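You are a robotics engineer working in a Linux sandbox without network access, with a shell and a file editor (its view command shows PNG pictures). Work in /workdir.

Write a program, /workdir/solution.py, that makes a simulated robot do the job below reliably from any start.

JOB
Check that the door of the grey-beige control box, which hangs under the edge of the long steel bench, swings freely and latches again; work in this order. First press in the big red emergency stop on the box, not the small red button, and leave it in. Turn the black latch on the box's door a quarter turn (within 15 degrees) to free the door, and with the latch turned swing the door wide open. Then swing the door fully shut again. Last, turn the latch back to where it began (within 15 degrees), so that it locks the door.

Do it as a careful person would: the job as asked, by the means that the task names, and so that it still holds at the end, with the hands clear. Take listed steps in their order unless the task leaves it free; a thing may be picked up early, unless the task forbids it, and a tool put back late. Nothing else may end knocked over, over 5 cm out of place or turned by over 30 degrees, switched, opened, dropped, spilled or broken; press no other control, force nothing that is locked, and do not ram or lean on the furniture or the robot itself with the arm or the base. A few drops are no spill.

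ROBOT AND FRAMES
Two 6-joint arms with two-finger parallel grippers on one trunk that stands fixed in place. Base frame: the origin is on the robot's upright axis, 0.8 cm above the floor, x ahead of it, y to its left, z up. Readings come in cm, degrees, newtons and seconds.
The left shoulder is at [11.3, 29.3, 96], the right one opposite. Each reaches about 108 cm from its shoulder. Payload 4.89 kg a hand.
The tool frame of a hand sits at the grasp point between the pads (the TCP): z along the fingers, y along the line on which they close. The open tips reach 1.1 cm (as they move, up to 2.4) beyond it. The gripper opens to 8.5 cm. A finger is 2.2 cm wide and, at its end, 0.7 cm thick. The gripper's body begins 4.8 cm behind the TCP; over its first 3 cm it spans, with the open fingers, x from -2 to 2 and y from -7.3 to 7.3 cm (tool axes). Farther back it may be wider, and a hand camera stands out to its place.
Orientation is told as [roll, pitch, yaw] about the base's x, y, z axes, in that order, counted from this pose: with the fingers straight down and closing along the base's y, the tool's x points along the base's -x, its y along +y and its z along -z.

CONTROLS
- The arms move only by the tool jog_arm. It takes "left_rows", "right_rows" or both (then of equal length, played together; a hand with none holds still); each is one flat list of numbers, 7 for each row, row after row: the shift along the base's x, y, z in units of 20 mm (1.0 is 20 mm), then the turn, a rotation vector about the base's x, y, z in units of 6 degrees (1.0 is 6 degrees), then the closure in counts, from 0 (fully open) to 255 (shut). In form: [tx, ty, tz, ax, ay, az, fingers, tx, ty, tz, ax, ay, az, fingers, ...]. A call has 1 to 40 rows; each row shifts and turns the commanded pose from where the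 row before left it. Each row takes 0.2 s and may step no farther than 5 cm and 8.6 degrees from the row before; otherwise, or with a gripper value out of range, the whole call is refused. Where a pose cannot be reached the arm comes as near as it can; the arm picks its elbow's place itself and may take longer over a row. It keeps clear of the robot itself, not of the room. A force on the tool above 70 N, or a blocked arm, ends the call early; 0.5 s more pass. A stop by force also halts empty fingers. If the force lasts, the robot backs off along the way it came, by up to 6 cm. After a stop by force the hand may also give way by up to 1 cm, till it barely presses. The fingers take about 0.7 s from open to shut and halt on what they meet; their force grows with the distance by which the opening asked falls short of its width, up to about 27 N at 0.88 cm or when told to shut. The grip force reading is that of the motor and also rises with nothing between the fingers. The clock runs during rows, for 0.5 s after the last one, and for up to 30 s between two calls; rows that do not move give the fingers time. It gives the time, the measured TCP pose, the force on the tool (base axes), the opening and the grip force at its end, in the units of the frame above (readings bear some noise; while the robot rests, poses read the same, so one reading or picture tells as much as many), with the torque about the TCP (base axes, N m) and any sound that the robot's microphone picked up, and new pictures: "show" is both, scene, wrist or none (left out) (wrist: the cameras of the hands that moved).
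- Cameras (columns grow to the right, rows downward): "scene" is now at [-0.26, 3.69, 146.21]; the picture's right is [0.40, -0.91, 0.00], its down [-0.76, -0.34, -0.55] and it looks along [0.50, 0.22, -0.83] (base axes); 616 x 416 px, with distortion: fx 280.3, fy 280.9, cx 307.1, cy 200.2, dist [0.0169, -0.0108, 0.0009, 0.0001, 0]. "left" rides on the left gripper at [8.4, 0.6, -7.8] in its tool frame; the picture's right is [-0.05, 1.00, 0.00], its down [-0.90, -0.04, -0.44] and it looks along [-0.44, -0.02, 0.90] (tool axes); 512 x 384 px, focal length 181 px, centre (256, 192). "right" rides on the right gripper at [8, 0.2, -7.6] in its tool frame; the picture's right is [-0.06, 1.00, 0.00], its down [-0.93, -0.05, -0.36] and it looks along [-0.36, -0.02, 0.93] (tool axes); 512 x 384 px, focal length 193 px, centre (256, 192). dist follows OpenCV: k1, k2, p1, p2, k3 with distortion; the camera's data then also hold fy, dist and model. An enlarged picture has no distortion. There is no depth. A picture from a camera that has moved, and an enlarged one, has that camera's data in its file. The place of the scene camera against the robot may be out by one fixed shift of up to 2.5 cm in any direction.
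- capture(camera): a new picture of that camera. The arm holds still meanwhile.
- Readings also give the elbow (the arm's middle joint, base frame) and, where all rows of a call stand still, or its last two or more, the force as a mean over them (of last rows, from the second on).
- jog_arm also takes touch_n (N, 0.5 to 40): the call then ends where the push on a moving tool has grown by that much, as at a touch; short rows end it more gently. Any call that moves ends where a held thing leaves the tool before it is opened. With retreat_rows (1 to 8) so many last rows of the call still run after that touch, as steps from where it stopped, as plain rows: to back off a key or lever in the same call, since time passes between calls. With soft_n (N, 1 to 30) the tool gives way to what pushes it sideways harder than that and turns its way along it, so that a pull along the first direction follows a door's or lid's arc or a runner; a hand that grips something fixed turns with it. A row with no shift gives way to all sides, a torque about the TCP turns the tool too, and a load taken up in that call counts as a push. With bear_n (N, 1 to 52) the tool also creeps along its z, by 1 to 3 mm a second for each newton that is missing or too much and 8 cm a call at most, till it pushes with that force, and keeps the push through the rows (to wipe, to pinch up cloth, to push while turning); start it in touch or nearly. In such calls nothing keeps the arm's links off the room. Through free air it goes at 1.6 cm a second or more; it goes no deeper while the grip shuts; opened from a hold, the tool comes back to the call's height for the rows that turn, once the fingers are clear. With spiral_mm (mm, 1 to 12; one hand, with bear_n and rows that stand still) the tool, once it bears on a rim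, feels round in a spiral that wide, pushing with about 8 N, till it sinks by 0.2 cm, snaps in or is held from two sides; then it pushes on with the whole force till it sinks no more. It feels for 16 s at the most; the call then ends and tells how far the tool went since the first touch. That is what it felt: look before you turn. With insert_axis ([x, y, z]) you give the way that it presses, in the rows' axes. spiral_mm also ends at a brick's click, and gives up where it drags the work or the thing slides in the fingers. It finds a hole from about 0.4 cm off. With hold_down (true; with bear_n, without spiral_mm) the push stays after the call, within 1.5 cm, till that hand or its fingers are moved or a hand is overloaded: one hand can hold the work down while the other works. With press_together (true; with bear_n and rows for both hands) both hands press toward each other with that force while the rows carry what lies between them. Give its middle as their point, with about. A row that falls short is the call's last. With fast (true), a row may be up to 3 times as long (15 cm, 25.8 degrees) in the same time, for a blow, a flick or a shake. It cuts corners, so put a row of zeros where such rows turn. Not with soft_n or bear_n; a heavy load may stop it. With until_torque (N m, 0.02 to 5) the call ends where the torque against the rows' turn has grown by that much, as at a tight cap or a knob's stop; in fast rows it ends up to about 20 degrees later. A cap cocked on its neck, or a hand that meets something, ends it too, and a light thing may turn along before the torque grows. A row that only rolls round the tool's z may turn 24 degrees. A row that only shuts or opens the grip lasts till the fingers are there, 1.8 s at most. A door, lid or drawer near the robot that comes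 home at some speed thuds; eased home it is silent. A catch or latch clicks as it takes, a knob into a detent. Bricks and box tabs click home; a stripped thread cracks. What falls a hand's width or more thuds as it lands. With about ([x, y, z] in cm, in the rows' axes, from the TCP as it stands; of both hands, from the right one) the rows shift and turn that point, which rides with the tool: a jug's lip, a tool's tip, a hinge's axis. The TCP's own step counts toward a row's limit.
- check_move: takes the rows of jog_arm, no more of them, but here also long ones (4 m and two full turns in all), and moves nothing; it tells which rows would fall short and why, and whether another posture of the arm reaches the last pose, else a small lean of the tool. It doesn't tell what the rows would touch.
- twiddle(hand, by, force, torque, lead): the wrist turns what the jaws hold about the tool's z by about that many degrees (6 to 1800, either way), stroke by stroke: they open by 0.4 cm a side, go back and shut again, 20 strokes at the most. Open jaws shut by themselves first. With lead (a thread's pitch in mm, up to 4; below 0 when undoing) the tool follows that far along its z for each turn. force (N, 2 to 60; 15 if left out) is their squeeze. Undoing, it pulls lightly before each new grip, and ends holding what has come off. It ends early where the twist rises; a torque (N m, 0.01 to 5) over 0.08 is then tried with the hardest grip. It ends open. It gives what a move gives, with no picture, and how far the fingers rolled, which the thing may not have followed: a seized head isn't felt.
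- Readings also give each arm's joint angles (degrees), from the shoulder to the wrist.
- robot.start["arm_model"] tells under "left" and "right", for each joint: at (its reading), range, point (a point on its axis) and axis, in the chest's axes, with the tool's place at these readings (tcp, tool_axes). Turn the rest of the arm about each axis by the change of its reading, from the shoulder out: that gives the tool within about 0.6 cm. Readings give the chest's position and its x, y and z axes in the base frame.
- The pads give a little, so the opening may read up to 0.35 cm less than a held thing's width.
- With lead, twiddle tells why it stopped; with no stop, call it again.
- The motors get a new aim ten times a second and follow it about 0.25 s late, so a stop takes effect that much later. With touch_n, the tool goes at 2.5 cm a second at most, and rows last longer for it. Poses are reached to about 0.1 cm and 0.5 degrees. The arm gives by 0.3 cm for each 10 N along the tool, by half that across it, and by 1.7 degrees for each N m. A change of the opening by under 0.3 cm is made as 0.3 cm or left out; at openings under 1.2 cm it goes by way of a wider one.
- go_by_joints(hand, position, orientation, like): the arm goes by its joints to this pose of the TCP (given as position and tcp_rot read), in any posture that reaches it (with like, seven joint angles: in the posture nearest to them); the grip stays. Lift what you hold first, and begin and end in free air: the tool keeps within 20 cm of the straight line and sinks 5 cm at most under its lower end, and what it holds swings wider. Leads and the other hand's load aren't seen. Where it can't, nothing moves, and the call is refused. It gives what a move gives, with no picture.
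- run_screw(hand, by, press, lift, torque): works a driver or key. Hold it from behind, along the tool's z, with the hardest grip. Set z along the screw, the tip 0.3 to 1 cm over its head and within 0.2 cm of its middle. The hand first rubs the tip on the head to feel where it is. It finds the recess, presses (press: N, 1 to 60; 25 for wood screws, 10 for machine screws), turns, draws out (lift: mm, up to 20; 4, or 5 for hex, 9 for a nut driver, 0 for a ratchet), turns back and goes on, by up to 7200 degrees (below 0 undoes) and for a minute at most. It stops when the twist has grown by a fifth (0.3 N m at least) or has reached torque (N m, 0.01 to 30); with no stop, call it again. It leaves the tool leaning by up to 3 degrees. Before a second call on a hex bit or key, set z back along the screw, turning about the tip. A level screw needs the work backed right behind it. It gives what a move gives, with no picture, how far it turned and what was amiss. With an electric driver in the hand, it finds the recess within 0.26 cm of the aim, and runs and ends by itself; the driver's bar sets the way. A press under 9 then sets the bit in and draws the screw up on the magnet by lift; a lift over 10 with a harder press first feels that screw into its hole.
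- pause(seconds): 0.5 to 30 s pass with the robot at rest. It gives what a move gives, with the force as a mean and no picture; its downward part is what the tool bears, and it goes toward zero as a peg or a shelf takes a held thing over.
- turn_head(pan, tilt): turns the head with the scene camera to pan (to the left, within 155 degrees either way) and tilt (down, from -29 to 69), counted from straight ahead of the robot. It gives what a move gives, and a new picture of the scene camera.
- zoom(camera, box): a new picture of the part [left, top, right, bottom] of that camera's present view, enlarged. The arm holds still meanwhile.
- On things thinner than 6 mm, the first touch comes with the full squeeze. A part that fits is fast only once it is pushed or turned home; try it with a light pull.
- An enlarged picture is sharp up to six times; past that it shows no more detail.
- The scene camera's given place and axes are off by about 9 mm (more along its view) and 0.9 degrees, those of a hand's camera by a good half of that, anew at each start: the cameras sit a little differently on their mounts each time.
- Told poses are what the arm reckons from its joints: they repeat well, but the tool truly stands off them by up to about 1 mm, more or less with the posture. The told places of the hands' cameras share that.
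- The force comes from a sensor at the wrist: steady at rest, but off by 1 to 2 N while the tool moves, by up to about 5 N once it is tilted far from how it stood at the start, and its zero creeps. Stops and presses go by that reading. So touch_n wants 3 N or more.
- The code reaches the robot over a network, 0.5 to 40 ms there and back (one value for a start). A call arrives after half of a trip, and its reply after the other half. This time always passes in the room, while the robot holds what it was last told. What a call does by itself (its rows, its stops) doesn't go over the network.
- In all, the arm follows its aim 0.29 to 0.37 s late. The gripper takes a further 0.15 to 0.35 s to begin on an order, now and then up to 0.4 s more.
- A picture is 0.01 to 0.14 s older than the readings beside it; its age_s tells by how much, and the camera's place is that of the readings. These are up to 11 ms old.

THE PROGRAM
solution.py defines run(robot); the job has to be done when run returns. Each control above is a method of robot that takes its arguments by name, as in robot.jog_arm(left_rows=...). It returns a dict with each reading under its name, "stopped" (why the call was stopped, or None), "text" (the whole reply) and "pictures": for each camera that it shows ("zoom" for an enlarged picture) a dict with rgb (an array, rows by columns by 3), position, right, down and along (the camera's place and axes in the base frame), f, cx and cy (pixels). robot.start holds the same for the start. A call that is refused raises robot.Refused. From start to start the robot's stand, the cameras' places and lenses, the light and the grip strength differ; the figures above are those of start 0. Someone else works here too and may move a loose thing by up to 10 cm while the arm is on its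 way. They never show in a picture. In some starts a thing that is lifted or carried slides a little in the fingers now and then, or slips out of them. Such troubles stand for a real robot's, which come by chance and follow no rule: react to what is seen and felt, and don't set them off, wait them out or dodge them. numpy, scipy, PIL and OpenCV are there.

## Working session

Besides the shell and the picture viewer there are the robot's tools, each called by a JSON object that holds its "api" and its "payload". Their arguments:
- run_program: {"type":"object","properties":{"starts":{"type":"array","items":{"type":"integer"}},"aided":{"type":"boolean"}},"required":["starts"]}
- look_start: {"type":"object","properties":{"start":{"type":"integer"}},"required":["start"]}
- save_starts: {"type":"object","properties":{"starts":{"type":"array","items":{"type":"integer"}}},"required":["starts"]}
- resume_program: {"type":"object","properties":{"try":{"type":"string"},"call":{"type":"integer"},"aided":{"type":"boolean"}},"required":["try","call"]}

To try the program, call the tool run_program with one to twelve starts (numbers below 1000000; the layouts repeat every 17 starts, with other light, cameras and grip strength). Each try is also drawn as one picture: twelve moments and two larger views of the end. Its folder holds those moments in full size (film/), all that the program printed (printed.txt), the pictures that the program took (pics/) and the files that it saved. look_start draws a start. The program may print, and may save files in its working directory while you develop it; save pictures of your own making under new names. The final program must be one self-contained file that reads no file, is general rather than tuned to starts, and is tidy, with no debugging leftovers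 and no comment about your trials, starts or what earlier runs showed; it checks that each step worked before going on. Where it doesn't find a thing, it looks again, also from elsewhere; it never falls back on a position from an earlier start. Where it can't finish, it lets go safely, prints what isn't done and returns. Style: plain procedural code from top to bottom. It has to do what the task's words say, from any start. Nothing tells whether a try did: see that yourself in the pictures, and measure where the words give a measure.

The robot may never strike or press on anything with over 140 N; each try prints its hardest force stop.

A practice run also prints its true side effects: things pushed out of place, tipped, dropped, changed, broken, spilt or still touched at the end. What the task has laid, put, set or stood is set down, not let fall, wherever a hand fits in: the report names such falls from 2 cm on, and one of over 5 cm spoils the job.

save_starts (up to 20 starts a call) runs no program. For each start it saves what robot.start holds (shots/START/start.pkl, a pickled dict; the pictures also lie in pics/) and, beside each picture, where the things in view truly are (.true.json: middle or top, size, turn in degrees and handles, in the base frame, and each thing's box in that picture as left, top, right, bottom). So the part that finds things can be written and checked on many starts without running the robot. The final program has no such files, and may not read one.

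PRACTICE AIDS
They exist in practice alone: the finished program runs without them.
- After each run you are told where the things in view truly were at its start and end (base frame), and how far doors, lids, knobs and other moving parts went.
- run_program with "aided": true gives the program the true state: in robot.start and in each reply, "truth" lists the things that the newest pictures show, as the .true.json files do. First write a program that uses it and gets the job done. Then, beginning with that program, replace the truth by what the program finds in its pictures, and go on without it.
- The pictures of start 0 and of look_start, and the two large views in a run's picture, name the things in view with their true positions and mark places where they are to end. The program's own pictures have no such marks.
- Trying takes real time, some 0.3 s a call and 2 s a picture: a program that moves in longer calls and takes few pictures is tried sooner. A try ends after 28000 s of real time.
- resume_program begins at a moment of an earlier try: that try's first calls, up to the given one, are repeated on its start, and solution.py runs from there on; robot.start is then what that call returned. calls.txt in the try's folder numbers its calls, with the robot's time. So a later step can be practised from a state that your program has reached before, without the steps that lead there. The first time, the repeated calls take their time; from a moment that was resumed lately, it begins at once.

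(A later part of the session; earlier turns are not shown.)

View /workdir/check_final.png

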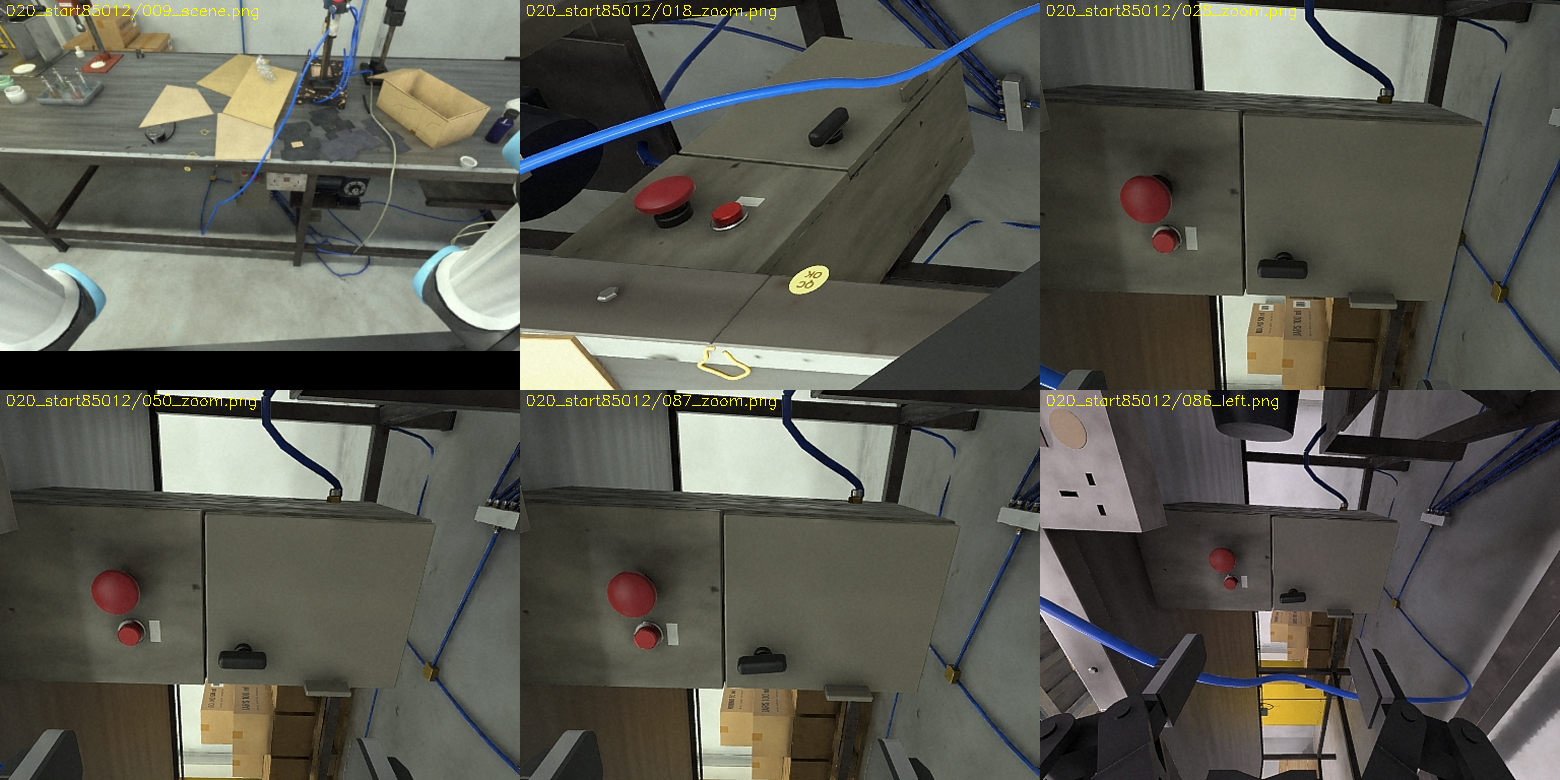

